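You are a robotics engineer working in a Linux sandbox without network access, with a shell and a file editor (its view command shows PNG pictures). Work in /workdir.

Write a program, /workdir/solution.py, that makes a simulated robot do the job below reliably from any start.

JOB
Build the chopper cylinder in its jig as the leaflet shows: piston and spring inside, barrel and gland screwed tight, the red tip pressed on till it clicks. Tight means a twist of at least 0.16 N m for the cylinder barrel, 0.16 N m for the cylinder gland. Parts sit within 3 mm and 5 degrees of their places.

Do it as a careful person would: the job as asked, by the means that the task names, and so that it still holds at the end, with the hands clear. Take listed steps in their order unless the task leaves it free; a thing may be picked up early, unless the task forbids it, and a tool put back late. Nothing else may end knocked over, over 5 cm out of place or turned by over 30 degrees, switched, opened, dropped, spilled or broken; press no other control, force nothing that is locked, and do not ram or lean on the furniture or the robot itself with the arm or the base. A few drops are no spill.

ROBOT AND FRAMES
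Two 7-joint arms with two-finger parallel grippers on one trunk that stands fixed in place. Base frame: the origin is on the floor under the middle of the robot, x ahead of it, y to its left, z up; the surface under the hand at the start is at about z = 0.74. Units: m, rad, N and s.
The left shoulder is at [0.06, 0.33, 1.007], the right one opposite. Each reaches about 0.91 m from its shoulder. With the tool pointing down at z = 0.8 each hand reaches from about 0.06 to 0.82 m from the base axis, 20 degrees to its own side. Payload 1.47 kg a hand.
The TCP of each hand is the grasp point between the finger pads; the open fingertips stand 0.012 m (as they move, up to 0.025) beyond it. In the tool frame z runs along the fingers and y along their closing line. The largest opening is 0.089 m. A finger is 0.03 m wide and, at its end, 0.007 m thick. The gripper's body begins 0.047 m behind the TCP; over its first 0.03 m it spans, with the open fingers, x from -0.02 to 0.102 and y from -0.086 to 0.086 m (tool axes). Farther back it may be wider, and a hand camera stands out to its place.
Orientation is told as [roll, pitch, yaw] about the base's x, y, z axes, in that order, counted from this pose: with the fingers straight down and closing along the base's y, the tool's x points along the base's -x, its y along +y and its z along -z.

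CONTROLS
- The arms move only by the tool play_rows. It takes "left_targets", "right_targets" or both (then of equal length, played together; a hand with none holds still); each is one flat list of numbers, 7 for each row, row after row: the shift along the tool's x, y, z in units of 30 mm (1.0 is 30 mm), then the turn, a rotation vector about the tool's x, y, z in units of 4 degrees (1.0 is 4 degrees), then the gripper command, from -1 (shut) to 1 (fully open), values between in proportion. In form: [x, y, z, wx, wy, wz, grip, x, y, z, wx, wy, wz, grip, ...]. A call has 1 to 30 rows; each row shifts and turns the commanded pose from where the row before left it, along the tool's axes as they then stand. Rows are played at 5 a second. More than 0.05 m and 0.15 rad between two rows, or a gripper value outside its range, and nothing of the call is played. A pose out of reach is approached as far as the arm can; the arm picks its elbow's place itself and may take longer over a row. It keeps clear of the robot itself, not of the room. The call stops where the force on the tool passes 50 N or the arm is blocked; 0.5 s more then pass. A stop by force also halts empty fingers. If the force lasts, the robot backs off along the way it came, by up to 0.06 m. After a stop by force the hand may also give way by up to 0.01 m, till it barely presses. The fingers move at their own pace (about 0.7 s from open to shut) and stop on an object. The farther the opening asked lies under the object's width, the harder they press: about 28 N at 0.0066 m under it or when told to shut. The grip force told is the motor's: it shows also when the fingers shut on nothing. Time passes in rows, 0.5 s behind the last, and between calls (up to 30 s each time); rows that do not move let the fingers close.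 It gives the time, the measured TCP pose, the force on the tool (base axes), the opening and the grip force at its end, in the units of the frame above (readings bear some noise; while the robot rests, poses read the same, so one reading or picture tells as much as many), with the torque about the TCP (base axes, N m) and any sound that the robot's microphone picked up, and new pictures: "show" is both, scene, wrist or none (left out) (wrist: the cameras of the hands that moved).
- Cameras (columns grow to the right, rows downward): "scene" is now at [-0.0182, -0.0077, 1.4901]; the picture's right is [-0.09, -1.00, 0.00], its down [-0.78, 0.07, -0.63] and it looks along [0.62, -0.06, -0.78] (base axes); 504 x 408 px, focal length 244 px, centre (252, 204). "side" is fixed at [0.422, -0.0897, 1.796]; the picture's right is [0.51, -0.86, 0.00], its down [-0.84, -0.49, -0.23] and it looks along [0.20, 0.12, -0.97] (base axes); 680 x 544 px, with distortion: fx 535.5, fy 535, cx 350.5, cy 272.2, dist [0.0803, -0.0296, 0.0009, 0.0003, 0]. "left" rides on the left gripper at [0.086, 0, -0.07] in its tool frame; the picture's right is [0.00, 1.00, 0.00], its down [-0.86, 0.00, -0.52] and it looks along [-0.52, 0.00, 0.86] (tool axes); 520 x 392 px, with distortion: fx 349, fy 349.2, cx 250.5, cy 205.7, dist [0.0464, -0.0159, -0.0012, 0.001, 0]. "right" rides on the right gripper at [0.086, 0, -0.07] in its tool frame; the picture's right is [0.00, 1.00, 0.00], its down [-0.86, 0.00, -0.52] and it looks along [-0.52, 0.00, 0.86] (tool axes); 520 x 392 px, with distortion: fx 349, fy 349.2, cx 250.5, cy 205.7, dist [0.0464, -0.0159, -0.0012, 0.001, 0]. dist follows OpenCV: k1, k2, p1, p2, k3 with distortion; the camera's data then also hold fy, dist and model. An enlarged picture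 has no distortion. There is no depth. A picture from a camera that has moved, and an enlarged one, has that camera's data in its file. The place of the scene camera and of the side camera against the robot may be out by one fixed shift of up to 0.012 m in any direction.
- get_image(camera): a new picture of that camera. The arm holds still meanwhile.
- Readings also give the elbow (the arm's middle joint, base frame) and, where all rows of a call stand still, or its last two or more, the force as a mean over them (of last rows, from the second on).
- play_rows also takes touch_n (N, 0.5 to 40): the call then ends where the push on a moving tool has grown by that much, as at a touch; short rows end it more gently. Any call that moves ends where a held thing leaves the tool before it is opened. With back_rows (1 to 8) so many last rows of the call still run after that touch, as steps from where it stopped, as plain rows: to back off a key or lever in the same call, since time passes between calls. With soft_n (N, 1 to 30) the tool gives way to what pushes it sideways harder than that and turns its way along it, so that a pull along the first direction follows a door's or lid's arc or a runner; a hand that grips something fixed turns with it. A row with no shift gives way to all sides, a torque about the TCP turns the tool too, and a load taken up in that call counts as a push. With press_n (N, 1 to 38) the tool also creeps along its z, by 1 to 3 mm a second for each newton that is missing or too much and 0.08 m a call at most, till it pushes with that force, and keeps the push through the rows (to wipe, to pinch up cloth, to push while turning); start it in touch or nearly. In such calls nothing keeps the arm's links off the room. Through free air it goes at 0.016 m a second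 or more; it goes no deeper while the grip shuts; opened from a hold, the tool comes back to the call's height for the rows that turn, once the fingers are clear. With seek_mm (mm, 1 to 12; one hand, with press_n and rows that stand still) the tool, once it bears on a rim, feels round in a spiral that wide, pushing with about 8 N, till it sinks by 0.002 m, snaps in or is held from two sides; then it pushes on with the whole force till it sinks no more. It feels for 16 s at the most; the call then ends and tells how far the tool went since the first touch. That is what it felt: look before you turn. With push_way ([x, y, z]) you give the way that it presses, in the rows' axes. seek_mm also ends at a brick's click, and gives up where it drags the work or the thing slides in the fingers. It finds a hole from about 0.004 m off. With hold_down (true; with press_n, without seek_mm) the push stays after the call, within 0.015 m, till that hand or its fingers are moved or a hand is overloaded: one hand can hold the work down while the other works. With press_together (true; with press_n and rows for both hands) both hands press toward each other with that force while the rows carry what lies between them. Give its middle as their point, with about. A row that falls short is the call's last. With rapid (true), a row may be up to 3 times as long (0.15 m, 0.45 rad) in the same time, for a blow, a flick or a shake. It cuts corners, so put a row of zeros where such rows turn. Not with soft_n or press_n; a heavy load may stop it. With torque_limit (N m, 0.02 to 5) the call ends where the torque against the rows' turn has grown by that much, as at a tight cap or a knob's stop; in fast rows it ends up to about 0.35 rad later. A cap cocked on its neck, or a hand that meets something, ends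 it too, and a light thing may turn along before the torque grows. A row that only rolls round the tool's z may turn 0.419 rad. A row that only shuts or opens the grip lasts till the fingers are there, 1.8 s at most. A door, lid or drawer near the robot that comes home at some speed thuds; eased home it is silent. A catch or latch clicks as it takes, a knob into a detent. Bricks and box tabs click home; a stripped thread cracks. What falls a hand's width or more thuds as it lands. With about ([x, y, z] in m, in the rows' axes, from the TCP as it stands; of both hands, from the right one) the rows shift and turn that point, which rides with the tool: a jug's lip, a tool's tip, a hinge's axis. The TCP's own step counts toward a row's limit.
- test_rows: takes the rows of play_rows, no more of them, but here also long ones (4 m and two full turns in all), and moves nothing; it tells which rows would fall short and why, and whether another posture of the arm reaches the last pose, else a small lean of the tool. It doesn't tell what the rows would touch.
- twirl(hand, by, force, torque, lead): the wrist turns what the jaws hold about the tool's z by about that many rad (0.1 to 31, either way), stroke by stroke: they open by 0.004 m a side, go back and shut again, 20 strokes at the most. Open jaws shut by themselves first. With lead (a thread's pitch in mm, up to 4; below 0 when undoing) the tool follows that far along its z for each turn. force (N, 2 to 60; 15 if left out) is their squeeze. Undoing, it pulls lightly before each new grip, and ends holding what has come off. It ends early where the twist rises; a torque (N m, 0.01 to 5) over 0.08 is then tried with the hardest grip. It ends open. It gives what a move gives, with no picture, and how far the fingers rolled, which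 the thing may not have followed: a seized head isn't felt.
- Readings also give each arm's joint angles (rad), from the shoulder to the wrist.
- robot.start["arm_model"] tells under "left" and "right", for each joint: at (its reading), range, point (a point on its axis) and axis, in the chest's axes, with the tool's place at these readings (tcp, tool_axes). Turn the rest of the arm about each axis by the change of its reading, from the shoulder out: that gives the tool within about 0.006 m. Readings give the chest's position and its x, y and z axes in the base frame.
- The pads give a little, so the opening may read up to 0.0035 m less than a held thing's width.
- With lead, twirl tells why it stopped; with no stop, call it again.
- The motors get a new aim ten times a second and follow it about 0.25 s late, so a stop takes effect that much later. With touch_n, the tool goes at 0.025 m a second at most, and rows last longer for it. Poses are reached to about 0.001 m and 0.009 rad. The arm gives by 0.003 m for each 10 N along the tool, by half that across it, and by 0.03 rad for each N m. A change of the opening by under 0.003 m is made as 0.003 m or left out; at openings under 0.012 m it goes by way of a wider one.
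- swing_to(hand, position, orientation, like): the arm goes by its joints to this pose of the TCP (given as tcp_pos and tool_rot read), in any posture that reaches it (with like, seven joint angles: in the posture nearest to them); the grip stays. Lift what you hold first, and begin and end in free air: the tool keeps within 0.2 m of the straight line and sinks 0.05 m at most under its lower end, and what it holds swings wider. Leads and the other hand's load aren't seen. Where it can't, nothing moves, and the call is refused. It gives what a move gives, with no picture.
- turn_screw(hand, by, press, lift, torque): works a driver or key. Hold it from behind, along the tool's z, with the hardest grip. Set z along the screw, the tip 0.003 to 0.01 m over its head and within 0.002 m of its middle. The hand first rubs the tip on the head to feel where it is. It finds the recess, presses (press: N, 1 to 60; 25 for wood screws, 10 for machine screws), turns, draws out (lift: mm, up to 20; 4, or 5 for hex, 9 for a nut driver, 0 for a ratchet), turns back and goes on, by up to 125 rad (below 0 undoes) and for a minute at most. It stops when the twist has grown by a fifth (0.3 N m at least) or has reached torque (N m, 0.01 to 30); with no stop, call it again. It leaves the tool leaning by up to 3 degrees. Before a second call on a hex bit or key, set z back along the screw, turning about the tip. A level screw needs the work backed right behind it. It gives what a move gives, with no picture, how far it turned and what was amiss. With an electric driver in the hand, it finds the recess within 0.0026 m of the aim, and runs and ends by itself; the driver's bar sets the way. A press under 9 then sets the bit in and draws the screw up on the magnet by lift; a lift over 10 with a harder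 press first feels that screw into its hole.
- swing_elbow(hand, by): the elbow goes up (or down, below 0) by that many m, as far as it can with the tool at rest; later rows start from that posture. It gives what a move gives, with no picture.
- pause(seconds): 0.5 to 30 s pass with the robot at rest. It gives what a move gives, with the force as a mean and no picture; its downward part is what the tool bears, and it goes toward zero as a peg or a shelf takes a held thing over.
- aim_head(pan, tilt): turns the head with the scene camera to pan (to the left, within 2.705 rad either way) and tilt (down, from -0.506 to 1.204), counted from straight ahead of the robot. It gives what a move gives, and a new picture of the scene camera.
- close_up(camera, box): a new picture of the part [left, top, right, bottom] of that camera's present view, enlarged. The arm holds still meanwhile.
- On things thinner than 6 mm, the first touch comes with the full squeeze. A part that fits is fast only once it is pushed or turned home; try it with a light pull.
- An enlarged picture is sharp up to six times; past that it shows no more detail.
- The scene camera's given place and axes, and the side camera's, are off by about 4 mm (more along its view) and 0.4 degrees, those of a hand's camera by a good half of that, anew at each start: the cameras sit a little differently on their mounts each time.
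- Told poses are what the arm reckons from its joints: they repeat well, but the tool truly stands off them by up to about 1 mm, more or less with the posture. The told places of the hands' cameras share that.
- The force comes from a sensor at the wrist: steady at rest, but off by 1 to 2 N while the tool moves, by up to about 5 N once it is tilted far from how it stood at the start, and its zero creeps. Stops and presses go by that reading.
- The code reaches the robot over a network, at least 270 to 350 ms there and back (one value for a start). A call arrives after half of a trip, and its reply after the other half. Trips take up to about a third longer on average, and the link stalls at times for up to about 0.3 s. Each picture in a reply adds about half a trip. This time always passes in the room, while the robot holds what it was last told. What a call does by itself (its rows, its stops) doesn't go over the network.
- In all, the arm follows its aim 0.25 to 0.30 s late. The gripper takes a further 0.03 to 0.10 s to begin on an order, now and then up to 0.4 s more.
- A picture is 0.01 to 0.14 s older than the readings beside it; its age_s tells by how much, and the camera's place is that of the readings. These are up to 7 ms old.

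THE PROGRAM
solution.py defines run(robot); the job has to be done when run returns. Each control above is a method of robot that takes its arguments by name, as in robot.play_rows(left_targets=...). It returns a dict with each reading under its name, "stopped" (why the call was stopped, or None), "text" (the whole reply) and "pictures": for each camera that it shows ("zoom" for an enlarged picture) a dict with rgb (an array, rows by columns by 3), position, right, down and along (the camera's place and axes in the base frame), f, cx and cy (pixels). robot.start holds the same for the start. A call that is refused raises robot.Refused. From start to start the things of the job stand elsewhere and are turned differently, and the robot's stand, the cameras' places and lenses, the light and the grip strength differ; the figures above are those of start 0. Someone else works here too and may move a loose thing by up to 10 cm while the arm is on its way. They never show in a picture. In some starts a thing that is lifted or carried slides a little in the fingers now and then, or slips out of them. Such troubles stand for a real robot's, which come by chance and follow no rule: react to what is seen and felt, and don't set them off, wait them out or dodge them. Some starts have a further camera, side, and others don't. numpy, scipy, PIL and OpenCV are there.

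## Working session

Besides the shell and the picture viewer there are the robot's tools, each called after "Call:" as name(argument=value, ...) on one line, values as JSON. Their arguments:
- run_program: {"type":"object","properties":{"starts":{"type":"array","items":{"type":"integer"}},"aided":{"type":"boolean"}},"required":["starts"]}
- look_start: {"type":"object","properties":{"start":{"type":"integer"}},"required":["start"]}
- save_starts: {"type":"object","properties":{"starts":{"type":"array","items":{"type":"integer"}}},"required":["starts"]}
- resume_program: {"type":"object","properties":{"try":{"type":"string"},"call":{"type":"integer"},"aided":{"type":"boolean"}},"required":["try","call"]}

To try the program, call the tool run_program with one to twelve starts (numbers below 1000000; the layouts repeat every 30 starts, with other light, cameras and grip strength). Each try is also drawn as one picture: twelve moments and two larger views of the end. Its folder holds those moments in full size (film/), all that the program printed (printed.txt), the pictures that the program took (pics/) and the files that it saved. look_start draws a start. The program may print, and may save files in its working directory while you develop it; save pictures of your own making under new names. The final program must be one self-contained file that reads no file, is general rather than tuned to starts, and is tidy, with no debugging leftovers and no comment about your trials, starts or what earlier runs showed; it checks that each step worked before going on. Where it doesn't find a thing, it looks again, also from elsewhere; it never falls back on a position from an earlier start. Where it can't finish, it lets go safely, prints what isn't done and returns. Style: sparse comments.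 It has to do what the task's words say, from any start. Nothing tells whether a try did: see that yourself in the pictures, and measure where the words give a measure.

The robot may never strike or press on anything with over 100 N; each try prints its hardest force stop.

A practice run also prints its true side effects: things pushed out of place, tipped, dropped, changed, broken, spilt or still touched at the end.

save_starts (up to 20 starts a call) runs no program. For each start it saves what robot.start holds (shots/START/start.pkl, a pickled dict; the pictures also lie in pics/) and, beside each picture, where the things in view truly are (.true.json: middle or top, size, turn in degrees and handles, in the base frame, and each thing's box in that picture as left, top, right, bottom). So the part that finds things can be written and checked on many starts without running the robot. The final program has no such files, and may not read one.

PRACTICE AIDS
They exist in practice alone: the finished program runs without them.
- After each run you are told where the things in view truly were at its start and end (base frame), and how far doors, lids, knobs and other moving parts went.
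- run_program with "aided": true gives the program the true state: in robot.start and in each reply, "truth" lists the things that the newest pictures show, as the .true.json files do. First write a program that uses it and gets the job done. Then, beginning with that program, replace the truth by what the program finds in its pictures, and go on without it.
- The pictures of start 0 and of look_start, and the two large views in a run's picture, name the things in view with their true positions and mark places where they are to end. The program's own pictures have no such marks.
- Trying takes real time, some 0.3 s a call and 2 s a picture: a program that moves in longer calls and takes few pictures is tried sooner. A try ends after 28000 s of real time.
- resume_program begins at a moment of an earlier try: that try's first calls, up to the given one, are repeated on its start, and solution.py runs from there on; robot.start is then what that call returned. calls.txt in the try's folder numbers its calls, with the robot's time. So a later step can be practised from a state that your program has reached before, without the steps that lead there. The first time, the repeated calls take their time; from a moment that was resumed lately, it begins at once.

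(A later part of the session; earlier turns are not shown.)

```bash
cd /workdir; awk '/^> pick tip/{f=1} f' runs/017_start9/log.txt | grep -v picture | cut -c1-230 | sed -n '12,62p'
```

```text
> measure left tip
< measure left tip (0.1s) True true [0.736, 0.1, 0.749] tilt 0 yaw -124.0 err_mm [ 0.4 -1.   0. ] axis [0. 0. 1.]
      [252] 594.5 play_ l n=1 {'touch_n': 5} p=[0.7358, 0.0991, 0.7699] F=[-0.1, -0.2, -0.1] Tz=0.02 w=0.0377 
      [253] 596.0 play_ l n=1  p=[0.7355, 0.0992, 0.7695] F=[0.1, -0.2, 0.1] Tz=0.02 w=0.0191 
  inhand gripped tip true [0.736, 0.1, 0.749] tilt 0 yaw -124.0 err_mm [ 0.3 -1.3  0. ] axis [0. 0. 1.]
      [255] 598.4 play_ l n=5  p=[0.7221, 0.1082, 0.8887] F=[-0.3, 0.0, -0.7] Tz=0.02 w=0.0191 
  inhand lifted tip true [0.723, 0.108, 0.869] tilt 0 yaw -124.0 err_mm [-0.1 -0.2 -0.8] axis [ 0. -0.  1.]
> insert left
      [257] 600.3 swing l n=0  p=[0.6825, 0.0736, 0.9746] F=[-0.3, -0.2, 0.2] Tz=0.02 w=0.0191 
      [258] 601.8 swing l n=0  p=[0.6283, 0.05, 0.9473] F=[0.0, -0.4, -0.1] Tz=0.02 w=0.0191 
  inhand carried tip true [0.629, 0.051, 0.926] tilt 0 yaw -139.0 err_mm [-0.1 -1.7  0.8] axis [0. 0. 1.]
      [260] 603.6 play_ l n=1 {'touch_n': 5} p=[0.6301, 0.0497, 0.9374] F=[0.1, -0.3, -0.1] Tz=0.01 w=0.0191 
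      [261] 605.6 play_ l n=5 {'touch_n': 3} p=[0.629, 0.0505, 0.9289] F=[0.0, -0.3, -0.1] Tz=0.02 w=0.0215 
      [262] 607.3 play_ l n=4 {'touch_n': 3} p=[0.6294, 0.05, 0.9212] F=[0.0, -0.1, -0.1] Tz=0.02 w=0.022 
      [263] 609.3 play_ l n=8 {'touch_n': 3} p=[0.6297, 0.0497, 0.9149] F=[-0.3, 0.0, -0.2] Tz=0.02 w=0.022 stopped in row 6 (left hand): the force on the tool changed by as much as was asked; the commanded pose now lies on the ro
      [264] 610.6 play_ l n=1  p=[0.63, 0.0503, 0.9153] F=[0.1, -0.2, 0.0] Tz=0.01 w=0.038 
      [265] 612.5 play_ l n=5  p=[0.629, 0.05, 0.9479] F=[0.0, -0.2, -0.1] Tz=0.01 w=0.038 
< insert left (0.1s) True
> click 
      [266] 614.3 swing l n=0  p=[0.63, 0.0488, 0.9498] F=[-0.1, -0.2, -0.2] Tz=0.02 w=0.038 
      [267] 615.8 play_ l n=1  p=[0.6301, 0.0488, 0.9501] F=[0.0, -0.3, 0.0] Tz=0.01 w=0.0 
      [268] 617.4 play_ l n=1 {'touch_n': 5} p=[0.6301, 0.05, 0.932] F=[-0.1, -0.2, 0.0] Tz=0.01 w=0.0 
      [269] 619.5 play_ l n=8 {'touch_n': 3} p=[0.6302, 0.0488, 0.9261] F=[-0.1, -0.3, 0.3] Tz=0.02 w=0.0 stopped in row 6 (left hand): the force on the tool changed by as much as was asked; the commanded pose now lies on the row'
      [270] 622.0 play_ l n=8 {'press_n': 20} p=[0.632, 0.0479, 0.9228] F=[-5.1, 2.3, 19.8] Tz=0.02 w=0.0 
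      [271] 624.5 play_ l n=8 {'press_n': 29} p=[0.6322, 0.048, 0.9184] F=[-6.7, 2.5, 29.1] Tz=0.03 w=0.0 heard: snap
      [272] 626.0 play_ l n=3  p=[0.6303, 0.0484, 0.918] F=[0.9, -1.7, 10.6] Tz=0.01 w=0.0 
      [273] 627.3 play_ l n=2 {'touch_n': 3} p=[0.6301, 0.0485, 0.918] F=[1.6, -2.4, 11.4] Tz=0.01 w=0.0 
      [274] 628.6 play_ l n=2  p=[0.6276, 0.0523, 0.9381] F=[0.0, -0.5, -0.2] Tz=0.0 w=0.0 
! click: the tip has not clicked home
> let_go 
      [275] 629.9 play_ l n=1  p=[0.6276, 0.0522, 0.9385] F=[0.3, -0.5, -0.4] Tz=0.01 w=0.0081 
      [276] 631.0 play_ l n=1 {'touch_n': 8} p=[0.6284, 0.052, 0.9409] F=[0.1, -0.3, 0.2] Tz=0.01 w=0.0081 
> click 
      [277] 632.4 swing l n=0  p=[0.6297, 0.0494, 0.9497] F=[0.1, -0.3, -0.1] Tz=0.01 w=0.0081 
      [278] 633.7 play_ l n=1  p=[0.6297, 0.0493, 0.9502] F=[0.0, -0.5, -0.1] Tz=0.01 w=0.0 
      [279] 635.3 play_ l n=1 {'touch_n': 5} p=[0.6299, 0.0494, 0.932] F=[0.1, -0.5, 0.0] Tz=0.01 w=0.0 
      [280] 638.3 play_ l n=8 {'touch_n': 3} p=[0.6307, 0.0495, 0.9183] F=[-0.2, -0.2, 0.5] Tz=0.01 w=0.0 stopped in row 8 (left hand): the force on the tool changed by as much as was asked; the commanded pose now lies on the row'
      [281] 640.8 play_ l n=8 {'press_n': 20} p=[0.6316, 0.0488, 0.918] F=[-5.3, 3.1, 19.2] Tz=0.02 w=0.0 
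      [282] 643.3 play_ l n=8 {'press_n': 29} p=[0.6331, 0.0489, 0.9182] F=[-7.0, 4.0, 29.4] Tz=0.02 w=0.0 
      [283] 645.8 play_ l n=8 {'press_n': 38} p=[0.6343, 0.0488, 0.9186] F=[-8.1, 5.3, 37.4] Tz=0.03 w=0.0 
      [284] 647.3 play_ l n=3  p=[0.6308, 0.0492, 0.9178] F=[1.2, 0.3, 18.8] Tz=0.01 w=0.0 
      [285] 648.4 play_ l n=1 {'touch_n': 3} p=[0.6304, 0.0492, 0.9178] F=[2.0, 0.3, 19.5] Tz=0.02 w=0.0 
      [286] 649.9 play_ l n=2  p=[0.6254, 0.0497, 0.9317] F=[-0.1, -0.3, 0.3] Tz=0.01 w=0.0 
! click: the tip has not clicked home
> let_go 
      [287] 651.2 play_ l n=1  p=[0.6254, 0.0498, 0.9316] F=[0.0, -0.2, -0.2] Tz=0.02 w=0.0081 
      [288] 652.4 play_ l n=1 {'touch_n': 8} p=[0.6252, 0.05, 0.9398] F=[0.2, -0.3, -0.1] Tz=0.0 w=0.0081 
> click 
      [289] 654.4 swing l n=0  p=[0.6302, 0.0495, 0.9499] F=[0.1, -0.4, -0.1] Tz=0.01 w=0.0081 
      [290] 655.7 play_ l n=1  p=[0.6297, 0.0493, 0.9497] F=[0.2, -0.3, 0.0] Tz=0.01 w=0.0 
      [291] 657.3 play_ l n=1 {'touch_n': 5} p=[0.6295, 0.0495, 0.9319] F=[0.0, -0.3, 0.1] Tz=0.02 w=0.0 
```

```bash
cd /workdir && wc -l src/*.py && cat src/1_geometry.py src/2_vision.py
```

```text
  226 src/1_geometry.py
  326 src/2_vision.py
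  176 src/3_hand.py
  497 src/4_job.py
 1225 total
"""Builds the chopper cylinder in its jig: barrel, piston, spring, gland, tip."""
from collections import namedtuple
from functools import partial
from itertools import product

import cv2
import numpy as np
from scipy.optimize import least_squares
from scipy.spatial.transform import Rotation

UP = np.array([0.0, 0.0, 1.0])
TOOL_DOWN = np.diag([-1.0, 1.0, -1.0])
TABLE = 0.74
BOSS_TOP = TABLE + 0.044
ROD_TOP = BOSS_TOP + 0.104
SAFE = TABLE + 0.12
OPEN = 0.0888
PLAY = 0.016
PITCH = 0.0015
TRIES = 8
TWIST_NEEDED, TWIST_AIMED = 0.16, 0.25

Pose = namedtuple("Pose", "base axis")
Part = namedtuple("Part", "height solid colour outline dim eyes width bare sunk waist rim seat home")

# solid: (radius, from, to) cylinders along the axis. outline: (radius, height) rings that bound the colour.
# dim: up to this height it mirrors the bench. eyes: radii of the dark spots in its base and top.
# width: across the grip. bare, sunk: length left free under the fingers, as a rule and at the least.
# waist: where it is taken when it lies.
# rim, seat, home: height of its base over the boss as it enters, as it is let go, and in the end.
PARTS = {
    "barrel": Part(0.070, [(0.020, 0, 0.070)],
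                   "blue", [(0.0198, 0.0005), (0.0198, 0.0695)], 0.0, None,
                   0.040, 0.044, 0.006, 0.035, 0.0, -0.005, -0.010),
    "piston": Part(0.104, [(0.0155, 0, 0.014), (0.006, 0.014, 0.104)],
                   "yellow", [(0.0156, 0.0005), (0.0156, 0.0135)], 0.0095, None,
                   0.012, 0.078, 0.066, 0.045, 0.060, 0.0, 0.0),
    "spring": Part(0.036, [(0.014, 0, 0.036)],
                   "yellow", [(0.0139, 0.0012), (0.0139, 0.0348)], 0.0, None,
                   0.028, 0.018, 0.016, 0.018, 0.060, 0.045, 0.014),
    "gland": Part(0.0255, [(0.0155, 0, 0.008), (0.022, 0.008, 0.0255)],
                  "grey", [(0.015, 0.0), (0.0217, 0.0085), (0.0217, 0.022), (0.011, 0.025)], 0.015, (0.0066, 0.0091),
                  0.0424, 0.007, 0.004, 0.015, 0.104, 0.057, 0.052),
    "tip": Part(0.018, [(0.011, 0, 0.018)],
                "red", [(0.0109, 0.0005), (0.0109, 0.0153), (0.0101, 0.0172), (0.0082, 0.018)], 0.0017, (0.0062, 0.0),
                0.022, 0.003, -0.012, 0.009, 0.104, 0.100, 0.094),
}
SYMMETRIC = ("barrel", "spring")
THREADED = ("barrel", "gland")
# Where each part shows once it is built in: radius, heights over the boss, and the least share in its colour.
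SIGNS = {"barrel": (0.018, 0.020, 0.045, 0.7), "piston": (0.003, 0.104, 0.104, 0.7), "spring": (0.013, 0.041, 0.050, 0.15),
         "gland": (0.016, 0.074, 0.076, 0.5), "tip": (0.005, 0.108, 0.112, 0.7)}
BOSS = [(0.0158, -0.010), (0.0158, -0.0027), (0.0134, 0.0)]
# Half length, half width and top of the jig's plate and of the clamped foot.
JIG = [(0.064, 0.042, TABLE + 0.017), (0.037, 0.042, TABLE + 0.036)]


class Trouble(Exception):
    """A step did not work out."""


def turn(vector):
    return Rotation.from_rotvec(vector).as_matrix()


def rotvec(matrix):
    return Rotation.from_matrix(matrix).as_rotvec()


def unit(v):
    return v / np.linalg.norm(v)


def heading(angle):
    return np.array([np.cos(angle), np.sin(angle), 0.0])


def tool_axes(yaw, lean=0.0):
    """Tool pointing down and leaning toward yaw; a positive lean lowers the hand's camera."""
    return turn(UP * yaw) @ turn([0.0, -lean, 0.0]) @ TOOL_DOWN


YAWS = np.linspace(0, 2 * np.pi, 24, endpoint=False)
COMPASS = np.array([heading(a)[:2] for a in np.linspace(0, 2 * np.pi, 48, endpoint=False)])


def ring_points(rings, pose):
    a = unit(np.cross(pose.axis, [0.31, 0.57, 0.76]))
    circle = COMPASS @ np.array([a, np.cross(pose.axis, a)])
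    return np.vstack([pose.base + z * pose.axis + r * circle for r, z in rings])


def solid_rings(name):
    return [(r, z) for r, low, high in PARTS[name].solid for z in (low, high)]


def outline(name, dim, pose):
    return np.maximum(ring_points(PARTS[name].outline, pose), [-np.inf, -np.inf, TABLE + dim])


def middle(name, pose):
    return pose.base + pose.axis * PARTS[name].height / 2


def apart(name, pose, other):
    return np.linalg.norm(middle(name, pose) - middle(name, other))


def reversed_pose(name, pose):
    return Pose(pose.base + pose.axis * PARTS[name].height, -pose.axis)


def resting(name, xy, axis):
    """The pose of a part on the bench top with its middle over xy."""
    base = np.r_[xy, 0.0] - axis * PARTS[name].height / 2
    lowest = min(z * axis[2] - r * np.hypot(*axis[:2]) for r, z in solid_rings(name))
    return Pose(np.r_[base[:2], TABLE - lowest], axis)


def lying(name, xy, direction):
    """The pose of a part on its side; the piston's rod slopes down to the bench."""
    return resting(name, xy, unit(heading(direction) - UP * (0.105 if name == "piston" else 0.0)))


def stance(pose):
    return "upright" if pose.axis[2] > 0.7 else "inverted" if pose.axis[2] < -0.7 else "lying"


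def upright_lean(held):
    """The lean of the tool at which a held part stands upright."""
    return np.arctan2(-held.axis[0], -held.axis[2])


def finger_reach(opening):
    """How far the fingertips stand beyond the TCP; they move on an arc."""
    return np.sqrt(0.055 ** 2 - (opening / 2 - 0.009) ** 2) - 0.030


def hand_spheres(opening):
    """Spheres (x, y, z, radius) in the tool frame that cover fingers, body, camera and wrist."""
    tip, half = finger_reach(opening), opening / 2
    balls = []
    for side in (-1, 1):
        for x in (-0.0125, 0.0, 0.0125):
            balls += [(x, side * (half + y), tip - z, r) for y, z, r in
                      ((0.0035, 0.003, 0.003), (0.005, 0.013, 0.005), (0.007, 0.025, 0.007))]
        for x in (-0.008, 0.008):
            balls += [(x, side * (half + 0.011), tip - 0.042, 0.013), (x, side * (half + 0.018), tip - 0.062, 0.018)]
        balls += [(0, side * (half / 2 + 0.043), -0.068, 0.024), (0, side * 0.025, -0.10, 0.042)]
        balls += [(x, side * 0.009, z, 0.010) for x in (0.078, 0.096) for z in (-0.066, -0.088)]
    balls += [(0, 0, -0.065, 0.018), (0.06, 0, -0.115, 0.016)]
    balls += [(0, 0, z, 0.048) for z in (-0.14, -0.18, -0.22, -0.26)]
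    return np.array(balls)


def part_spheres(name, pose):
    balls = []
    for r, low, high in PARTS[name].solid:
        inset = min(0.7 * r, (high - low) / 2)
        for z in np.linspace(low + inset, high - inset, 1 + int((high - low) / 0.02)):
            balls.append((*(pose.base + z * pose.axis), 1.1 * r))
    return np.array(balls)


class Arm:
    """Kinematics of one arm; every method takes and gives a batch."""

    def __init__(self, model, chest):
        self.at = np.array(model["at"])
        self.limits = np.array(model["range"])
        self.points = np.array(model["point"]) + chest
        self.axes = np.array([unit(np.array(a)) for a in model["axis"]])
        self.tcp = np.array(model["tcp"]) + chest
        self.tool = Rotation.from_matrix(np.array(model["tool_axes"]).T).as_matrix()
        self.shoulder = self.points[0]

    def forward(self, q):
        n = len(q)
        R, t = np.tile(np.eye(3), (n, 1, 1)), np.zeros((n, 3))
        points, axes = np.empty((n, 7, 3)), np.empty((n, 7, 3))
        for i in range(7):
            points[:, i], axes[:, i] = R @ self.points[i] + t, R @ self.axes[i]
            R = R @ turn(np.outer(q[:, i] - self.at[i], self.axes[i]))
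            t = points[:, i] - R @ self.points[i]
        return R @ self.tcp + t, R @ self.tool, points, axes

    def seed(self, p, R):
        """Elbow-up postures that face the given tool poses."""
        out = p - 0.2 * R[:, :, 2] - self.shoulder
        q = np.tile([0.0, 0.3, 0.0, 1.8, 0.0, 1.0, 0.0], (len(p), 1))
        q[:, 0] = np.arctan2(out[:, 1], out[:, 0]) * self.axes[0, 2]
        _, now, _, axes = self.forward(q)
        a, b = now[:, :, 1], R[:, :, 1]
        q[:, 6] = np.arctan2(np.sum(np.cross(a, b) * axes[:, 6], 1), np.sum(a * b, 1))
        return q

    def inverse(self, p, R, q=None):
        """Joint angles for tool poses, and a cost that is infinite where the arm can't work."""
        q = self.seed(p, R) if q is None else q.copy()
        pull = np.array([0, 0, 1e-4, 0, 0.6e-4, 0, 0])
        for _ in range(30):
            at, axes_now, points, axes = self.forward(q)
            error = np.hstack([p - at, 0.3 * rotvec(R @ axes_now.transpose(0, 2, 1))])
            Jt = np.concatenate([np.cross(axes, at[:, None] - points), 0.3 * axes], 2)
            A = Jt @ Jt.transpose(0, 2, 1) + np.diag(pull + 3e-4)
            step = np.linalg.solve(A, Jt @ error[:, :, None] - (pull * q)[:, :, None])[:, :, 0]
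            q += step * np.minimum(1, 0.4 / (np.abs(step).max(1, keepdims=True) + 1e-9))
        q[:, 6] = (q[:, 6] + np.pi) % (2 * np.pi) - np.pi
        room = np.minimum(q - self.limits[:, 0], self.limits[:, 1] - q).min(1)
        stretch = np.linalg.norm(points[:, 4] - self.shoulder, axis=1)
        elbow_up = points[:, 3, 2] > (self.shoulder[2] + points[:, 4, 2]) / 2
        off_body = (points[:, 4, 0] > 0.22) & (np.hypot(*(points[:, 4] - self.shoulder * [1, -1, 1]).T[:2]) > 0.32)
        good = (np.linalg.norm(error, axis=1) < 0.002) & (room > 0.2) & (stretch < 0.642) & elbow_up & off_body
        cost = (np.maximum(0, stretch - 0.625) / 0.017) ** 2 + 2 * np.maximum(0, 0.5 - room)
        cost += 0.5 * q[:, 2] ** 2 + 0.3 * q[:, 4] ** 2
        return q, np.where(good, cost, np.inf)

    def spheres(self, q, balls):
        """Centres and radii of the spheres that cover the forearm and the given tool-frame spheres."""
        p, R, points, _ = self.forward(q)
        hand = p[:, None] + balls[:, :3] @ R.transpose(0, 2, 1)
        elbow, wrist, flange = points[:, 3], points[:, 4], p - 0.25 * R[:, :, 2]
        links = [wrist + (elbow - wrist) * s for s in (0, 0.2, 0.4, 0.6, 0.8, 1)] + [(wrist + flange) / 2]
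        return np.concatenate([hand, np.stack(links, 1)], 1), np.r_[balls[:, 3], [0.055] * 4, 0.07, 0.07, 0.055]


def disc(radius):
    size = 2 * max(1, int(round(radius))) + 1
    return cv2.getStructuringElement(cv2.MORPH_ELLIPSE, (size, size))


def opened(mask, radius):
    return cv2.morphologyEx(mask.astype(np.uint8), cv2.MORPH_OPEN, disc(radius)) > 0


def blobs(mask, smallest, bridge=0.0):
    """Convex outlines of the patches in a mask, largest first; gaps up to twice bridge are spanned."""
    mask = mask.astype(np.uint8)
    count, labels = cv2.connectedComponents(cv2.dilate(mask, disc(bridge)) if bridge else mask)
    labels[mask == 0] = 0
    sizes = np.bincount(labels[mask > 0], minlength=count)
    return [cv2.convexHull(cv2.findNonZero((labels == i).astype(np.uint8)))[:, 0].astype(float)
            for i in np.argsort(-sizes)[:24] if sizes[i] >= max(smallest, 8)]


def centre_of(hull):
    return (hull.min(0) + hull.max(0)) / 2


def white_balance(rgb):
    """Channel gains that bring the green bench top to a standard colour."""
    pixels = cv2.blur(rgb, (5, 5))[::4, ::4].reshape(-1, 3).astype(float)
    r, g, b = pixels.T
    green = (g > 1.07 * r) & (g > b) & (g > 35)
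    return np.array([80.0, 100.0, 88.5]) / np.median(pixels[green] if green.sum() > 200 else pixels, 0)


class Lens(namedtuple("Lens", "position axes f centre")):
    """A pinhole camera; the columns of axes are the picture's right, down and line of sight."""

    @classmethod
    def of(cls, picture):
        axes = np.array([picture["right"], picture["down"], picture["along"]]).T
        return cls(np.array(picture["position"]), axes, picture["f"], np.array([picture["cx"], picture["cy"]]))

    def corrected(self, error):
        return self._replace(position=self.position + self.axes @ error[:3], axes=self.axes @ turn(error[3:]))

    def matrix(self):
        return np.array([[self.f, 0, self.centre[0]], [0, self.f, self.centre[1]], [0, 0, 1]]) @ self.axes.T

    def project(self, points):
        local = (points - self.position) @ self.axes
        return self.centre + self.f * local[..., :2] / np.maximum(local[..., 2:], 1e-3)

    def on_plane(self, pixel, z):
        ray = self.axes @ np.r_[(pixel - self.centre) / self.f, 1.0]
        return self.position + ray * (z - self.position[2]) / min(ray[2], -1e-3)

    def scale(self, point):
        """Pixels per metre at a point."""
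        return self.f / max((point - self.position) @ self.axes[:, 2], 0.02)

    def misfit(self, hull, points):
        """How far an outline lies outside that of some points, in millimetres, in each direction of the picture."""
        model = self.project(points)
        return 1000 * ((hull @ COMPASS.T).max(0) + 0.3 - (model @ COMPASS.T).max(0)) / self.scale(points.mean(0))

    def fit(self, hull, body, pose_of, guess):
        """The mean misfit and the pose_of(parameters) at which the points of body(pose) match an outline best."""
        def residual(step):
            return self.misfit(hull, body(pose_of(guess + step)))

        grain = max(0.3, 700 / self.scale(pose_of(guess).base))
        step = least_squares(residual, 0 * guess, loss="soft_l1", f_scale=grain, x_scale="jac", max_nfev=25).x
        return np.abs(residual(step)).mean(), pose_of(guess + step)


class View:
    """A colour-balanced picture with its lens."""

    def __init__(self, rgb, lens, gains):
        self.lens = lens
        rgb = cv2.GaussianBlur(rgb.astype(np.float32), (0, 0), 0.9) * gains.astype(np.float32)
        self.light = rgb.mean(2)
        r, g, b = np.moveaxis(np.log(rgb + 6), 2, 0)
        green = (g - (r + b) / 2 > 0.085) & (g - r > 0.07) & (b - g < 0.1)
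        self.masks = {
            "green": green,
            "blue": (b - g > 0.20) & (b - r > 0.45),
            "red": (r - g > 0.45) & (r - b > 0.45) & (g - b < 0.35),
            "yellow": (g - b > 0.50) & (r - g > -0.08),
            "grey": ~green & (np.abs(r - g) < 0.2) & (np.abs(b - g) < 0.2),
        }

    def cover(self, points, margin=0.0):
        """The pixels that the convex body of some points hides, with a margin in metres."""
        hull = cv2.convexHull(np.clip(self.lens.project(points), -5000, 5000).astype(np.int32))
        mask = cv2.fillConvexPoly(np.zeros(self.light.shape, np.uint8), hull, 1)
        if margin > 0:
            cv2.polylines(mask, [hull], True, 1, max(1, int(2 * margin * self.lens.scale(points.mean(0)))))
        return mask > 0

    def sample(self, image, points):
        pixels = self.lens.project(points.reshape(1, -1, 3)).astype(np.float32)
        return cv2.remap(image.astype(np.float32), pixels, None, cv2.INTER_LINEAR)[0]

    def patches(self, name, allowed, near):
        """Outlines of the patches in a part's colour."""
        part, scale = PARTS[name], self.lens.scale(near)
        mask = self.masks[part.colour] & allowed
        if name == "gland":
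            mask = opened(mask & (self.light > 70), 0.002 * scale)
        bridges = [0.0025] if name in SYMMETRIC else [0.0, 0.003]
        return [hull for bridge in bridges for hull in blobs(mask, (0.009 * scale) ** 2, bridge * scale)]

    def boss(self, near):
        """Outline and top centre of the light disc on the black foot, or None."""
        def standing(xy):
            return Pose(np.r_[xy, BOSS_TOP], UP)

        found, scale, body = [], self.lens.scale(near), partial(ring_points, BOSS)
        for hull in blobs(opened(self.masks["grey"] & (self.light > 85), 0.002 * scale), (0.02 * scale) ** 2):
            misfit, pose = self.lens.fit(hull, body, standing, self.lens.on_plane(centre_of(hull), BOSS_TOP)[:2])
            around = self.sample(self.light, ring_points([(0.0225, -0.010)], pose))
            if misfit < 2.5 and np.percentile(around, 65) < 70:
                whole = (self.light > 1.25 * np.median(around)) & self.cover(body(pose), 0.004)
                for hull in blobs(opened(whole, 0.002 * scale), 0)[:1]:
                    found.append((*self.lens.fit(hull, body, standing, pose.base[:2]), hull))
        if found:
            _, pose, hull = min(found, key=lambda f: f[0])
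            return hull, pose.base

    def share(self, name, boss):
        """How much of a part's colour shows on the far side of its place in the jig."""
        radius, low, high, _ = SIGNS[name]
        points = ring_points([(radius, z) for z in np.linspace(low, high, 10)], Pose(boss, UP))
        far = (points - boss)[:, :2] @ (boss - self.lens.position)[:2] > 0
        mask = ~self.masks["green"] if name == "piston" else self.masks[PARTS[name].colour]
        return self.sample(mask, points[far]).mean()

    def eye(self, name, pose):
        """Checks a pose by the dark spot in the end that faces the camera; gives a penalty and a better pose."""
        part, facing = PARTS[name], pose.axis @ unit(self.lens.position - middle(name, pose))
        radius, z = (part.eyes[1], part.height) if facing > 0 else (part.eyes[0], 0.0)
        end = self.cover(ring_points([(0.4 * part.width, z)], pose))
        if abs(facing) < 0.35 or end.sum() < 50 or (name, stance(pose)) == ("tip", "lying"):
            return 0.1, pose
        scale = self.lens.scale(pose.base + z * pose.axis)
        spots = blobs(end & (self.light < 0.55 * np.percentile(self.light[end], 80)), (0.005 * scale) ** 2)
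        seen = np.ptp(spots[0] @ COMPASS.T, axis=0).max() / 2 / scale if spots else 0.0
        if name == "gland" and abs(seen - radius) < 0.0012:
            pose = self.lens.fit(spots[0], partial(ring_points, [(radius, z)]),
                                 lambda x: resting(name, x, pose.axis), middle(name, pose)[:2])[1]
        return np.clip(abs(seen - radius) / (0.001 if name == "gland" else 0.005) - 0.5, 0, 1.5), pose

    def rod_direction(self, head):
        """The direction in which a bright rod lies from a piston's head at this place, or None."""
        angles = np.radians(np.arange(360))
        along, across = np.array(list(product(np.arange(0.02, 0.095, 0.005), (-0.004, -0.002, 0, 0.002, 0.004)))).T
        points = np.array([head + np.outer(along, heading(a) - 0.105 * UP) + np.outer(across, heading(a + np.pi / 2))
                           for a in angles])
        score = self.sample(~self.masks["green"] & (self.light > 70), points).reshape(360, -1).mean(1)
        near = (score > score.max() - 0.1) & (np.cos(angles - angles[np.argmax(score)]) > 0.97)
        return np.angle(np.exp(1j * angles[near]).sum()) if score.max() > 0.6 else None

    def explain(self, name, hull):
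        """The misfit and the resting pose of a part that explain an outline best."""
        part, body = PARTS[name], partial(outline, name, PARTS[name].dim)
        standing = self.lens.on_plane(centre_of(hull), body(resting(name, (0, 0), UP))[:, 2].mean())[:2]
        fits = [self.lens.fit(hull, body, partial(resting, name, axis=axis), standing)
                for axis in ((UP, -UP) if part.eyes else (UP,))]
        centre = self.lens.on_plane(centre_of(hull), TABLE + max(part.solid)[0])
        if name == "piston":
            way = self.rod_direction(centre)
            if way is not None:
                guess = (centre + 0.045 * heading(way))[:2]
                fits.append(self.lens.fit(hull, body, partial(lying, name, direction=way), guess))
        else:
            def fallen(x):
                return lying(name, x[:2], x[2])

            guesses, ends = [np.r_[centre[:2], a] for a in YAWS], (0, np.pi) if part.eyes else (0,)
            for body in [partial(outline, name, dim) for dim in ((0.0, 0.026) if name == "gland" else (0.0,))]:
                guess = min(guesses, key=lambda x: self.lens.misfit(hull, body(fallen(x))).std())
                fits += [self.lens.fit(hull, body, fallen, guess + [0, 0, end]) for end in ends]
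        if part.eyes:
            checks = [self.eye(name, pose) for _, pose in fits]
            fits = [(misfit + penalty, pose) for (misfit, _), (penalty, pose) in zip(fits, checks)]
        return min(fits, key=lambda f: f[0])


class Camera:
    """Takes undistorted, enlarged pictures and keeps what is known of its mount."""

    def __init__(self, link, name):
        picture = link.readings["pictures"][name]
        self.link, self.name = link, name
        self.size = np.array(picture["rgb"].shape[1::-1])
        self.gains = white_balance(picture["rgb"])
        self.error = np.zeros(6)

    def shoot(self, pixels=None):
        """The picture and told lens of a box around some pixels, or of the whole view."""
        low, high = np.zeros(2), self.size
        if pixels is not None:
            span = self.size * np.clip((np.ptp(pixels, axis=0) / self.size).max(), 1 / 6, 1)
            low = np.clip(centre_of(pixels) - span / 2, 0, self.size - span)
            high = low + span
        box = [int(round(v)) for v in (*low, *high)]
        picture = self.link.call("close_up", camera=self.name, box=box)["pictures"]["zoom"]
        return picture["rgb"], Lens.of(picture)

    def view(self, pixels=None):
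        rgb, lens = self.shoot(pixels)
        if pixels is None:
            self.gains = white_balance(rgb)
        return View(rgb, lens.corrected(self.error), self.gains)


class Bench:
    """What stands where: the jig, the parts, and big things such as the leaflet."""

    NEAR, FAR, SIDE, GRAIN = 0.22, 1.10, 0.56, 0.00125

    def __init__(self):
        self.parts, self.close, self.built, self.either_way = {}, {}, [], set(SYMMETRIC)
        self.setbacks = 0
        self.boss = self.jig_axes = self.map = self.walls = self.top = None

    def stitch(self, shots, shift):
        """One straight-down view of the bench top from several pictures taken at one place."""
        position = shots[0][1].position
        axes = np.array([[0.0, -1, 0], [-1, 0, 0], [0, 0, -1]])
        centre = np.array([self.SIDE - position[1], self.FAR - position[0]]) / self.GRAIN
        lens = Lens(position + shift, axes, (position[2] - TABLE) / self.GRAIN, centre)
        size = (int(2 * self.SIDE / self.GRAIN), int((self.FAR - self.NEAR) / self.GRAIN))
        rgb = np.zeros((size[1], size[0], 3), np.uint8)
        for tile, tile_lens in shots:
            warp = lens.matrix() @ np.linalg.inv(tile_lens.matrix())
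            cv2.warpPerspective(tile, warp, size, rgb, borderMode=cv2.BORDER_TRANSPARENT)
        return View(rgb, lens, white_balance(rgb))

    def chart(self, view):
        """Maps the distance to big things at the back and to the edges of the bench top."""
        solid = ~view.masks["green"]
        big = cv2.dilate(opened(solid, 0.05 / self.GRAIN).astype(np.uint8), disc(0.03 / self.GRAIN)) > 0
        big = opened(big & solid & ~self.jig_cover(view, 0.02), 0.01 / self.GRAIN).astype(np.uint8)
        big[[0, -1]] = 1
        self.top = cv2.distanceTransform(1 - big, cv2.DIST_L2, 5) * self.GRAIN
        big[int((self.FAR - 0.5) / self.GRAIN):] = 0
        outside, inside = (cv2.distanceTransform(m, cv2.DIST_L2, 5) for m in (1 - big, big))
        self.map, self.walls = view.lens, (outside - inside) * self.GRAIN

    def place_jig(self, view, boss):
        """Turns the jig's plate about the boss till it matches the picture."""
        grid = np.array(list(product(np.linspace(-0.06, 0.06, 25), np.linspace(-0.035, 0.035, 15), [-0.034])))
        turns = [turn(UP * a) for a in np.radians(np.arange(0, 180, 3))]
        green = [view.sample(view.masks["green"], boss + grid @ R.T).mean() for R in turns]
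        self.boss, self.jig_axes = boss, turns[int(np.argmin(green))]

    def shift(self, by):
        """Moves all that the head has seen, to agree with a closer look."""
        self.boss, self.map = self.boss + by, self.map._replace(position=self.map.position + by)
        self.parts = {name: pose._replace(base=pose.base + by) for name, pose in self.parts.items()}

    def jig_cover(self, view, margin):
        cover = np.zeros(view.light.shape, bool)
        for length, width, top in JIG:
            corners = np.array(list(product((-length, length), (-width, width), (TABLE, top))))
            cover |= view.cover(corners @ self.jig_axes.T + self.boss * [1, 1, 0], margin)
        return cover

    def lookup(self, chart, points):
        """The value of a chart under each point."""
        flat = np.concatenate([points[..., :2], np.full(points.shape[:-1] + (1,), TABLE)], -1)
        column, row = np.moveaxis(self.map.project(flat).astype(int), -1, 0)
        return chart[row.clip(0, chart.shape[0] - 1), column.clip(0, chart.shape[1] - 1)]

    def clearance(self, centres, radii, skip=()):
        """The smallest gap between each set of spheres and the things on the bench."""
        height = centres[..., 2] - TABLE
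        gap = np.where(height < 1.2 * radii, -1.0, 1.0)
        if self.map is None:
            return gap.min(-1)
        # The leaflet leans back, so there is more room higher up.
        wall = self.lookup(self.walls, centres - 0.25 * height[..., None] * [1, 0, 0]) - 0.012
        gap = np.minimum(gap, np.maximum(wall, height - 0.28))
        local = np.abs((centres - self.boss) @ self.jig_axes)
        for length, width, top in JIG:
            beyond = np.stack([local[..., 0] - length, local[..., 1] - width, centres[..., 2] - top], -1)
            gap = np.minimum(gap, np.linalg.norm(np.maximum(beyond, 0), axis=-1))
        for name, pose in self.parts.items():
            if name not in skip:
                offset = centres - pose.base
                along = offset @ pose.axis
                out = np.linalg.norm(offset - along[..., None] * pose.axis, axis=-1)
                for r, low, high in PARTS[name].solid:
                    ends = np.maximum(np.maximum(low - along, along - high), 0)
                    gap = np.minimum(gap, np.hypot(np.maximum(out - r, 0), ends))
        return (gap - radii).min(-1)

    def note(self, name, pose, close=False):
        """Keeps a sighting; one from afar does not overrule a close one at the same place."""
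        if close:
            self.close[name] = pose
        agrees = name in self.close and apart(name, pose, self.close[name]) < 0.008
        self.parts[name] = self.close[name] if agrees else pose

    def spot(self, view, name, near):
        """The pose of a loose part in a view, or None."""
        colour, limits = PARTS[name].colour, np.array(view.light.shape[::-1]) - 2
        alike = [other for other in PARTS if PARTS[other].colour == colour]
        allowed = ~self.jig_cover(view, 0.004) if name == "gland" else np.ones(view.light.shape, bool)
        for other in set(alike) & set(self.built):
            allowed &= ~view.cover(ring_points(solid_rings(other), self.parts[other]), 0.004)
        found = []
        for hull in view.patches(name, allowed, near):
            under = view.lens.on_plane(centre_of(hull), TABLE + 0.015)
            size = np.ptp(hull, axis=0).max() / view.lens.scale(under)
            if 0.012 < size < 0.12 and hull.min() > 1 and (hull < limits).all() and self.lookup(self.walls, under) > 0:
                fits = {other: view.explain(other, hull) for other in alike if other not in self.built}
                misfit, pose = fits[name]
                if misfit < (2.8 if name == "gland" else 1.5) and misfit <= min(fit[0] for fit in fits.values()):
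                    moved = np.linalg.norm(under - self.parts[name].base) if name in self.parts else 0
                    found.append((misfit + 5 * min(moved, 0.2), pose))
        if found:
            pose = min(found, key=lambda f: f[0])[1]
            turned = name in SYMMETRIC and pose.axis @ self.parts.get(name, pose).axis < -0.1
            return reversed_pose(name, pose) if turned else pose
```

```bash
cd /workdir && cat src/3_hand.py
```

```text
class Link:
    """Calls the robot and keeps its newest readings."""

    def __init__(self, robot):
        self.robot, self.readings = robot, dict(robot.start)

    def call(self, tool, **arguments):
        reply = getattr(self.robot, tool)(**arguments)
        self.readings.update(reply)
        return reply


class Hand:
    """One arm with its gripper and camera."""

    PARKED = np.array([-0.86, -0.65, 0.0, 2.52, 0.0, 1.28])

    def __init__(self, link, bench, side):
        start = link.readings
        self.link, self.bench, self.side = link, bench, side
        self.arm = Arm(start["arm_model"][side], np.array(start["chest position"]))
        self.camera = Camera(link, side)
        lens, (p, R) = Lens.of(start["pictures"][side]), self.pose()
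        self.mount = lens._replace(position=(lens.position - p) @ R, axes=R.T @ lens.axes)
        self.opening = OPEN
        self.part = self.held = self.boss = None
        self.heard = ""

    def read(self, what):
        return np.array(self.link.readings[f"{self.side}_{what}"])

    def pose(self):
        return self.read("tcp_pos"), Rotation.from_euler("xyz", self.read("tool_rot")).as_matrix() @ TOOL_DOWN

    def joints(self):
        return self.read("joint angles")

    def holds(self, name):
        return abs(self.read("gripper_width") - PARTS[name].width + 0.001) < 0.0035

    def held_pose(self):
        p, R = self.pose()
        return Pose(p + R @ self.held.base, R @ self.held.axis)

    def view(self, points=None):
        """A picture from the hand's camera, enlarged around some points if they are given."""
        p, R = self.pose()
        return self.camera.view(None if points is None else self.mount.project((points - p) @ R))

    def act(self, tool, **arguments):
        """Runs one motion call and tells whether it was stopped."""
        reply = self.link.call(tool, **arguments)
        self.heard += "".join(line for line in reply["text"].splitlines() if "heard" in line)
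        if self.part and not self.holds(self.part):
            name, self.bench.parts[self.part] = self.part, resting(self.part, self.pose()[0][:2], UP)
            self.part = self.held = None
            self.jaws(PARTS[name].width + PLAY)
            raise Trouble(f"the {name} slipped out of the fingers")
        return bool(reply["stopped"])

    def row(self, shift=(0, 0, 0), spin=(0, 0, 0)):
        grip = np.clip(2 * self.opening / OPEN - 1, -1, 1)
        return [float(v) for v in (*np.divide(shift, 0.03), *np.degrees(spin) / 4, grip)]

    def rows(self, path, step=0.03):
        """Rows that lead from the present pose through the poses of a path."""
        (p, R), rows = self.pose(), []
        for goal, axes in path:
            spin = rotvec(R.T @ axes)
            n = int(max(np.linalg.norm(goal - p) / step, np.linalg.norm(spin) / 0.148)) + 1
            rows += [self.row((goal - p) @ R @ turn(spin * i / n) / n, spin / n) for i in range(n)]
            p, R = goal, axes
        return rows

    def play(self, rows, **guards):
        for first in range(0, len(rows), 30):
            if self.act("play_rows", **{f"{self.side}_targets": sum(rows[first:first + 30], [])}, **guards):
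                return True
        return False

    def move(self, p, R=None, step=0.03, **guards):
        return self.play(self.rows([(p, self.pose()[1] if R is None else R)], step), **guards)

    def approach(self, p, R=None):
        """A straight move near things, which must neither touch nor fall short."""
        if self.move(p, R, touch_n=5):
            raise Trouble("the hand met something on its way")
        if np.linalg.norm(self.pose()[0] - p) > 0.004:
            raise Trouble("the arm fell short")

    def jaws(self, opening):
        self.opening = min(opening, OPEN)
        self.play([self.row()])

    def press(self, force, rows=6, **options):
        """Pushes straight down, whatever the tool's lean."""
        way = [float(v) for v in -self.pose()[1][2]]
        self.play([self.row()] * rows, press_n=force, push_way=way, **options)

    def balls(self):
        if self.part:
            return np.vstack([hand_spheres(PARTS[self.part].width), part_spheres(self.part, self.held)])
        return hand_spheres(self.opening)

    def rate(self, tracks, axes, opening, skip=()):
        """For tracks of straight moves: the posture at the start of each, and a cost for reach and room."""
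        balls = hand_spheres(opening)
        first, cost = self.arm.inverse(tracks[:, 0], axes)
        q, gap = first.copy(), np.full(len(first), 1.0)
        for k in range(tracks.shape[1]):
            live = np.isfinite(cost)
            if not live.any():
                break
            after, more = self.arm.inverse(tracks[live, k], axes[live], q[live]) if k else (q[live], cost[live])
            for s in (0.25, 0.5, 0.75, 1.0) if k else (1.0,):
                spheres = self.arm.spheres(q[live] + s * (after - q[live]), balls)
                gap[live] = np.minimum(gap[live], self.bench.clearance(*spheres, skip))
            jump = np.abs(after - q[live]).max(1) > 1.0
            cost[live], q[live] = np.where(jump, np.inf, np.maximum(cost[live], more)), after
        return first, np.where(gap > 0.003, cost + 2 * np.maximum(0, 1 - gap / 0.025) ** 2, np.inf)

    def effort(self, q):
        """A cost for going to each posture; after setbacks it is blurred, so that other ways get tried."""
        far = np.abs(q - self.joints()).max(1)
        return 0.08 * far + 0.3 * (far > 0.25) + 0.3 * self.bench.setbacks * np.cos(7 * self.bench.setbacks * q.sum(1))

    def route(self, goal):
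        """Postures that lead to a goal with room to spare; the shoulder lifts and the elbow folds as needed."""
        start, balls = self.joints(), self.balls()

        def gaps(q):
            return self.bench.clearance(*self.arm.spheres(q, balls))

        ends = gaps(np.array([start, goal]))
        best = (-np.inf, None)
        detours = product((0.08, 0.16, 0.3, 0.5), (0, 0.25, 0.5), ((0.5,), (0.15, 0.85), (0, 1)))
        for lift, fold, shares in [(0, 0, ()), *detours]:
            stops = [start + s * (goal - start) + [0, -lift, 0, fold, 0, -0.5 * fold, 0] for s in shares] + [goal]
            if any((q > self.arm.limits[:, 1] - 0.05).any() for q in stops[:-1]):
                continue
            q = np.vstack([np.linspace(a, b, 25) for a, b in zip([start] + stops, stops)])
            p = self.arm.forward(q)[0]
            wanted = np.minimum(ends[0] + 0.2 * np.linalg.norm(p - p[0], axis=1),
                                ends[1] + 0.2 * np.linalg.norm(p - p[-1], axis=1)).clip(None, 0.03) - 0.003
            spare = (gaps(q) - wanted).min()
            if spare >= 0:
                return stops
            best = max(best, (spare, stops), key=lambda b: b[0])
        if best[0] < -0.018:
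            raise Trouble("there is no clear way for the arm")
        return best[1]

    def swing(self, q, splits=3):
        p, R = (v[0] for v in self.arm.forward(q[None])[:2])
        angles = Rotation.from_matrix(R @ TOOL_DOWN).as_euler("xyz")
        try:
            stopped = self.act("swing_to", hand=self.side, position=p.tolist(), orientation=angles.tolist(),
                               like=q.tolist())
        except self.link.robot.Refused:
            stopped = not splits and self.move(p, R)
            if splits:
                self.swing((self.joints() + q) / 2, splits - 1)
                self.swing(q, splits - 1)
        if stopped:
            raise Trouble("the arm was stopped on its way")

    def travel(self, goal):
        if np.abs(goal - self.joints()).max() > 0.02:
            for q in self.route(goal):
                self.swing(q)

    def park(self):
        if np.abs(self.joints()[:6] - self.PARKED).max() > 0.2:
            self.travel(np.r_[self.PARKED, np.clip(self.joints()[6], -2.0, 2.0)])
```

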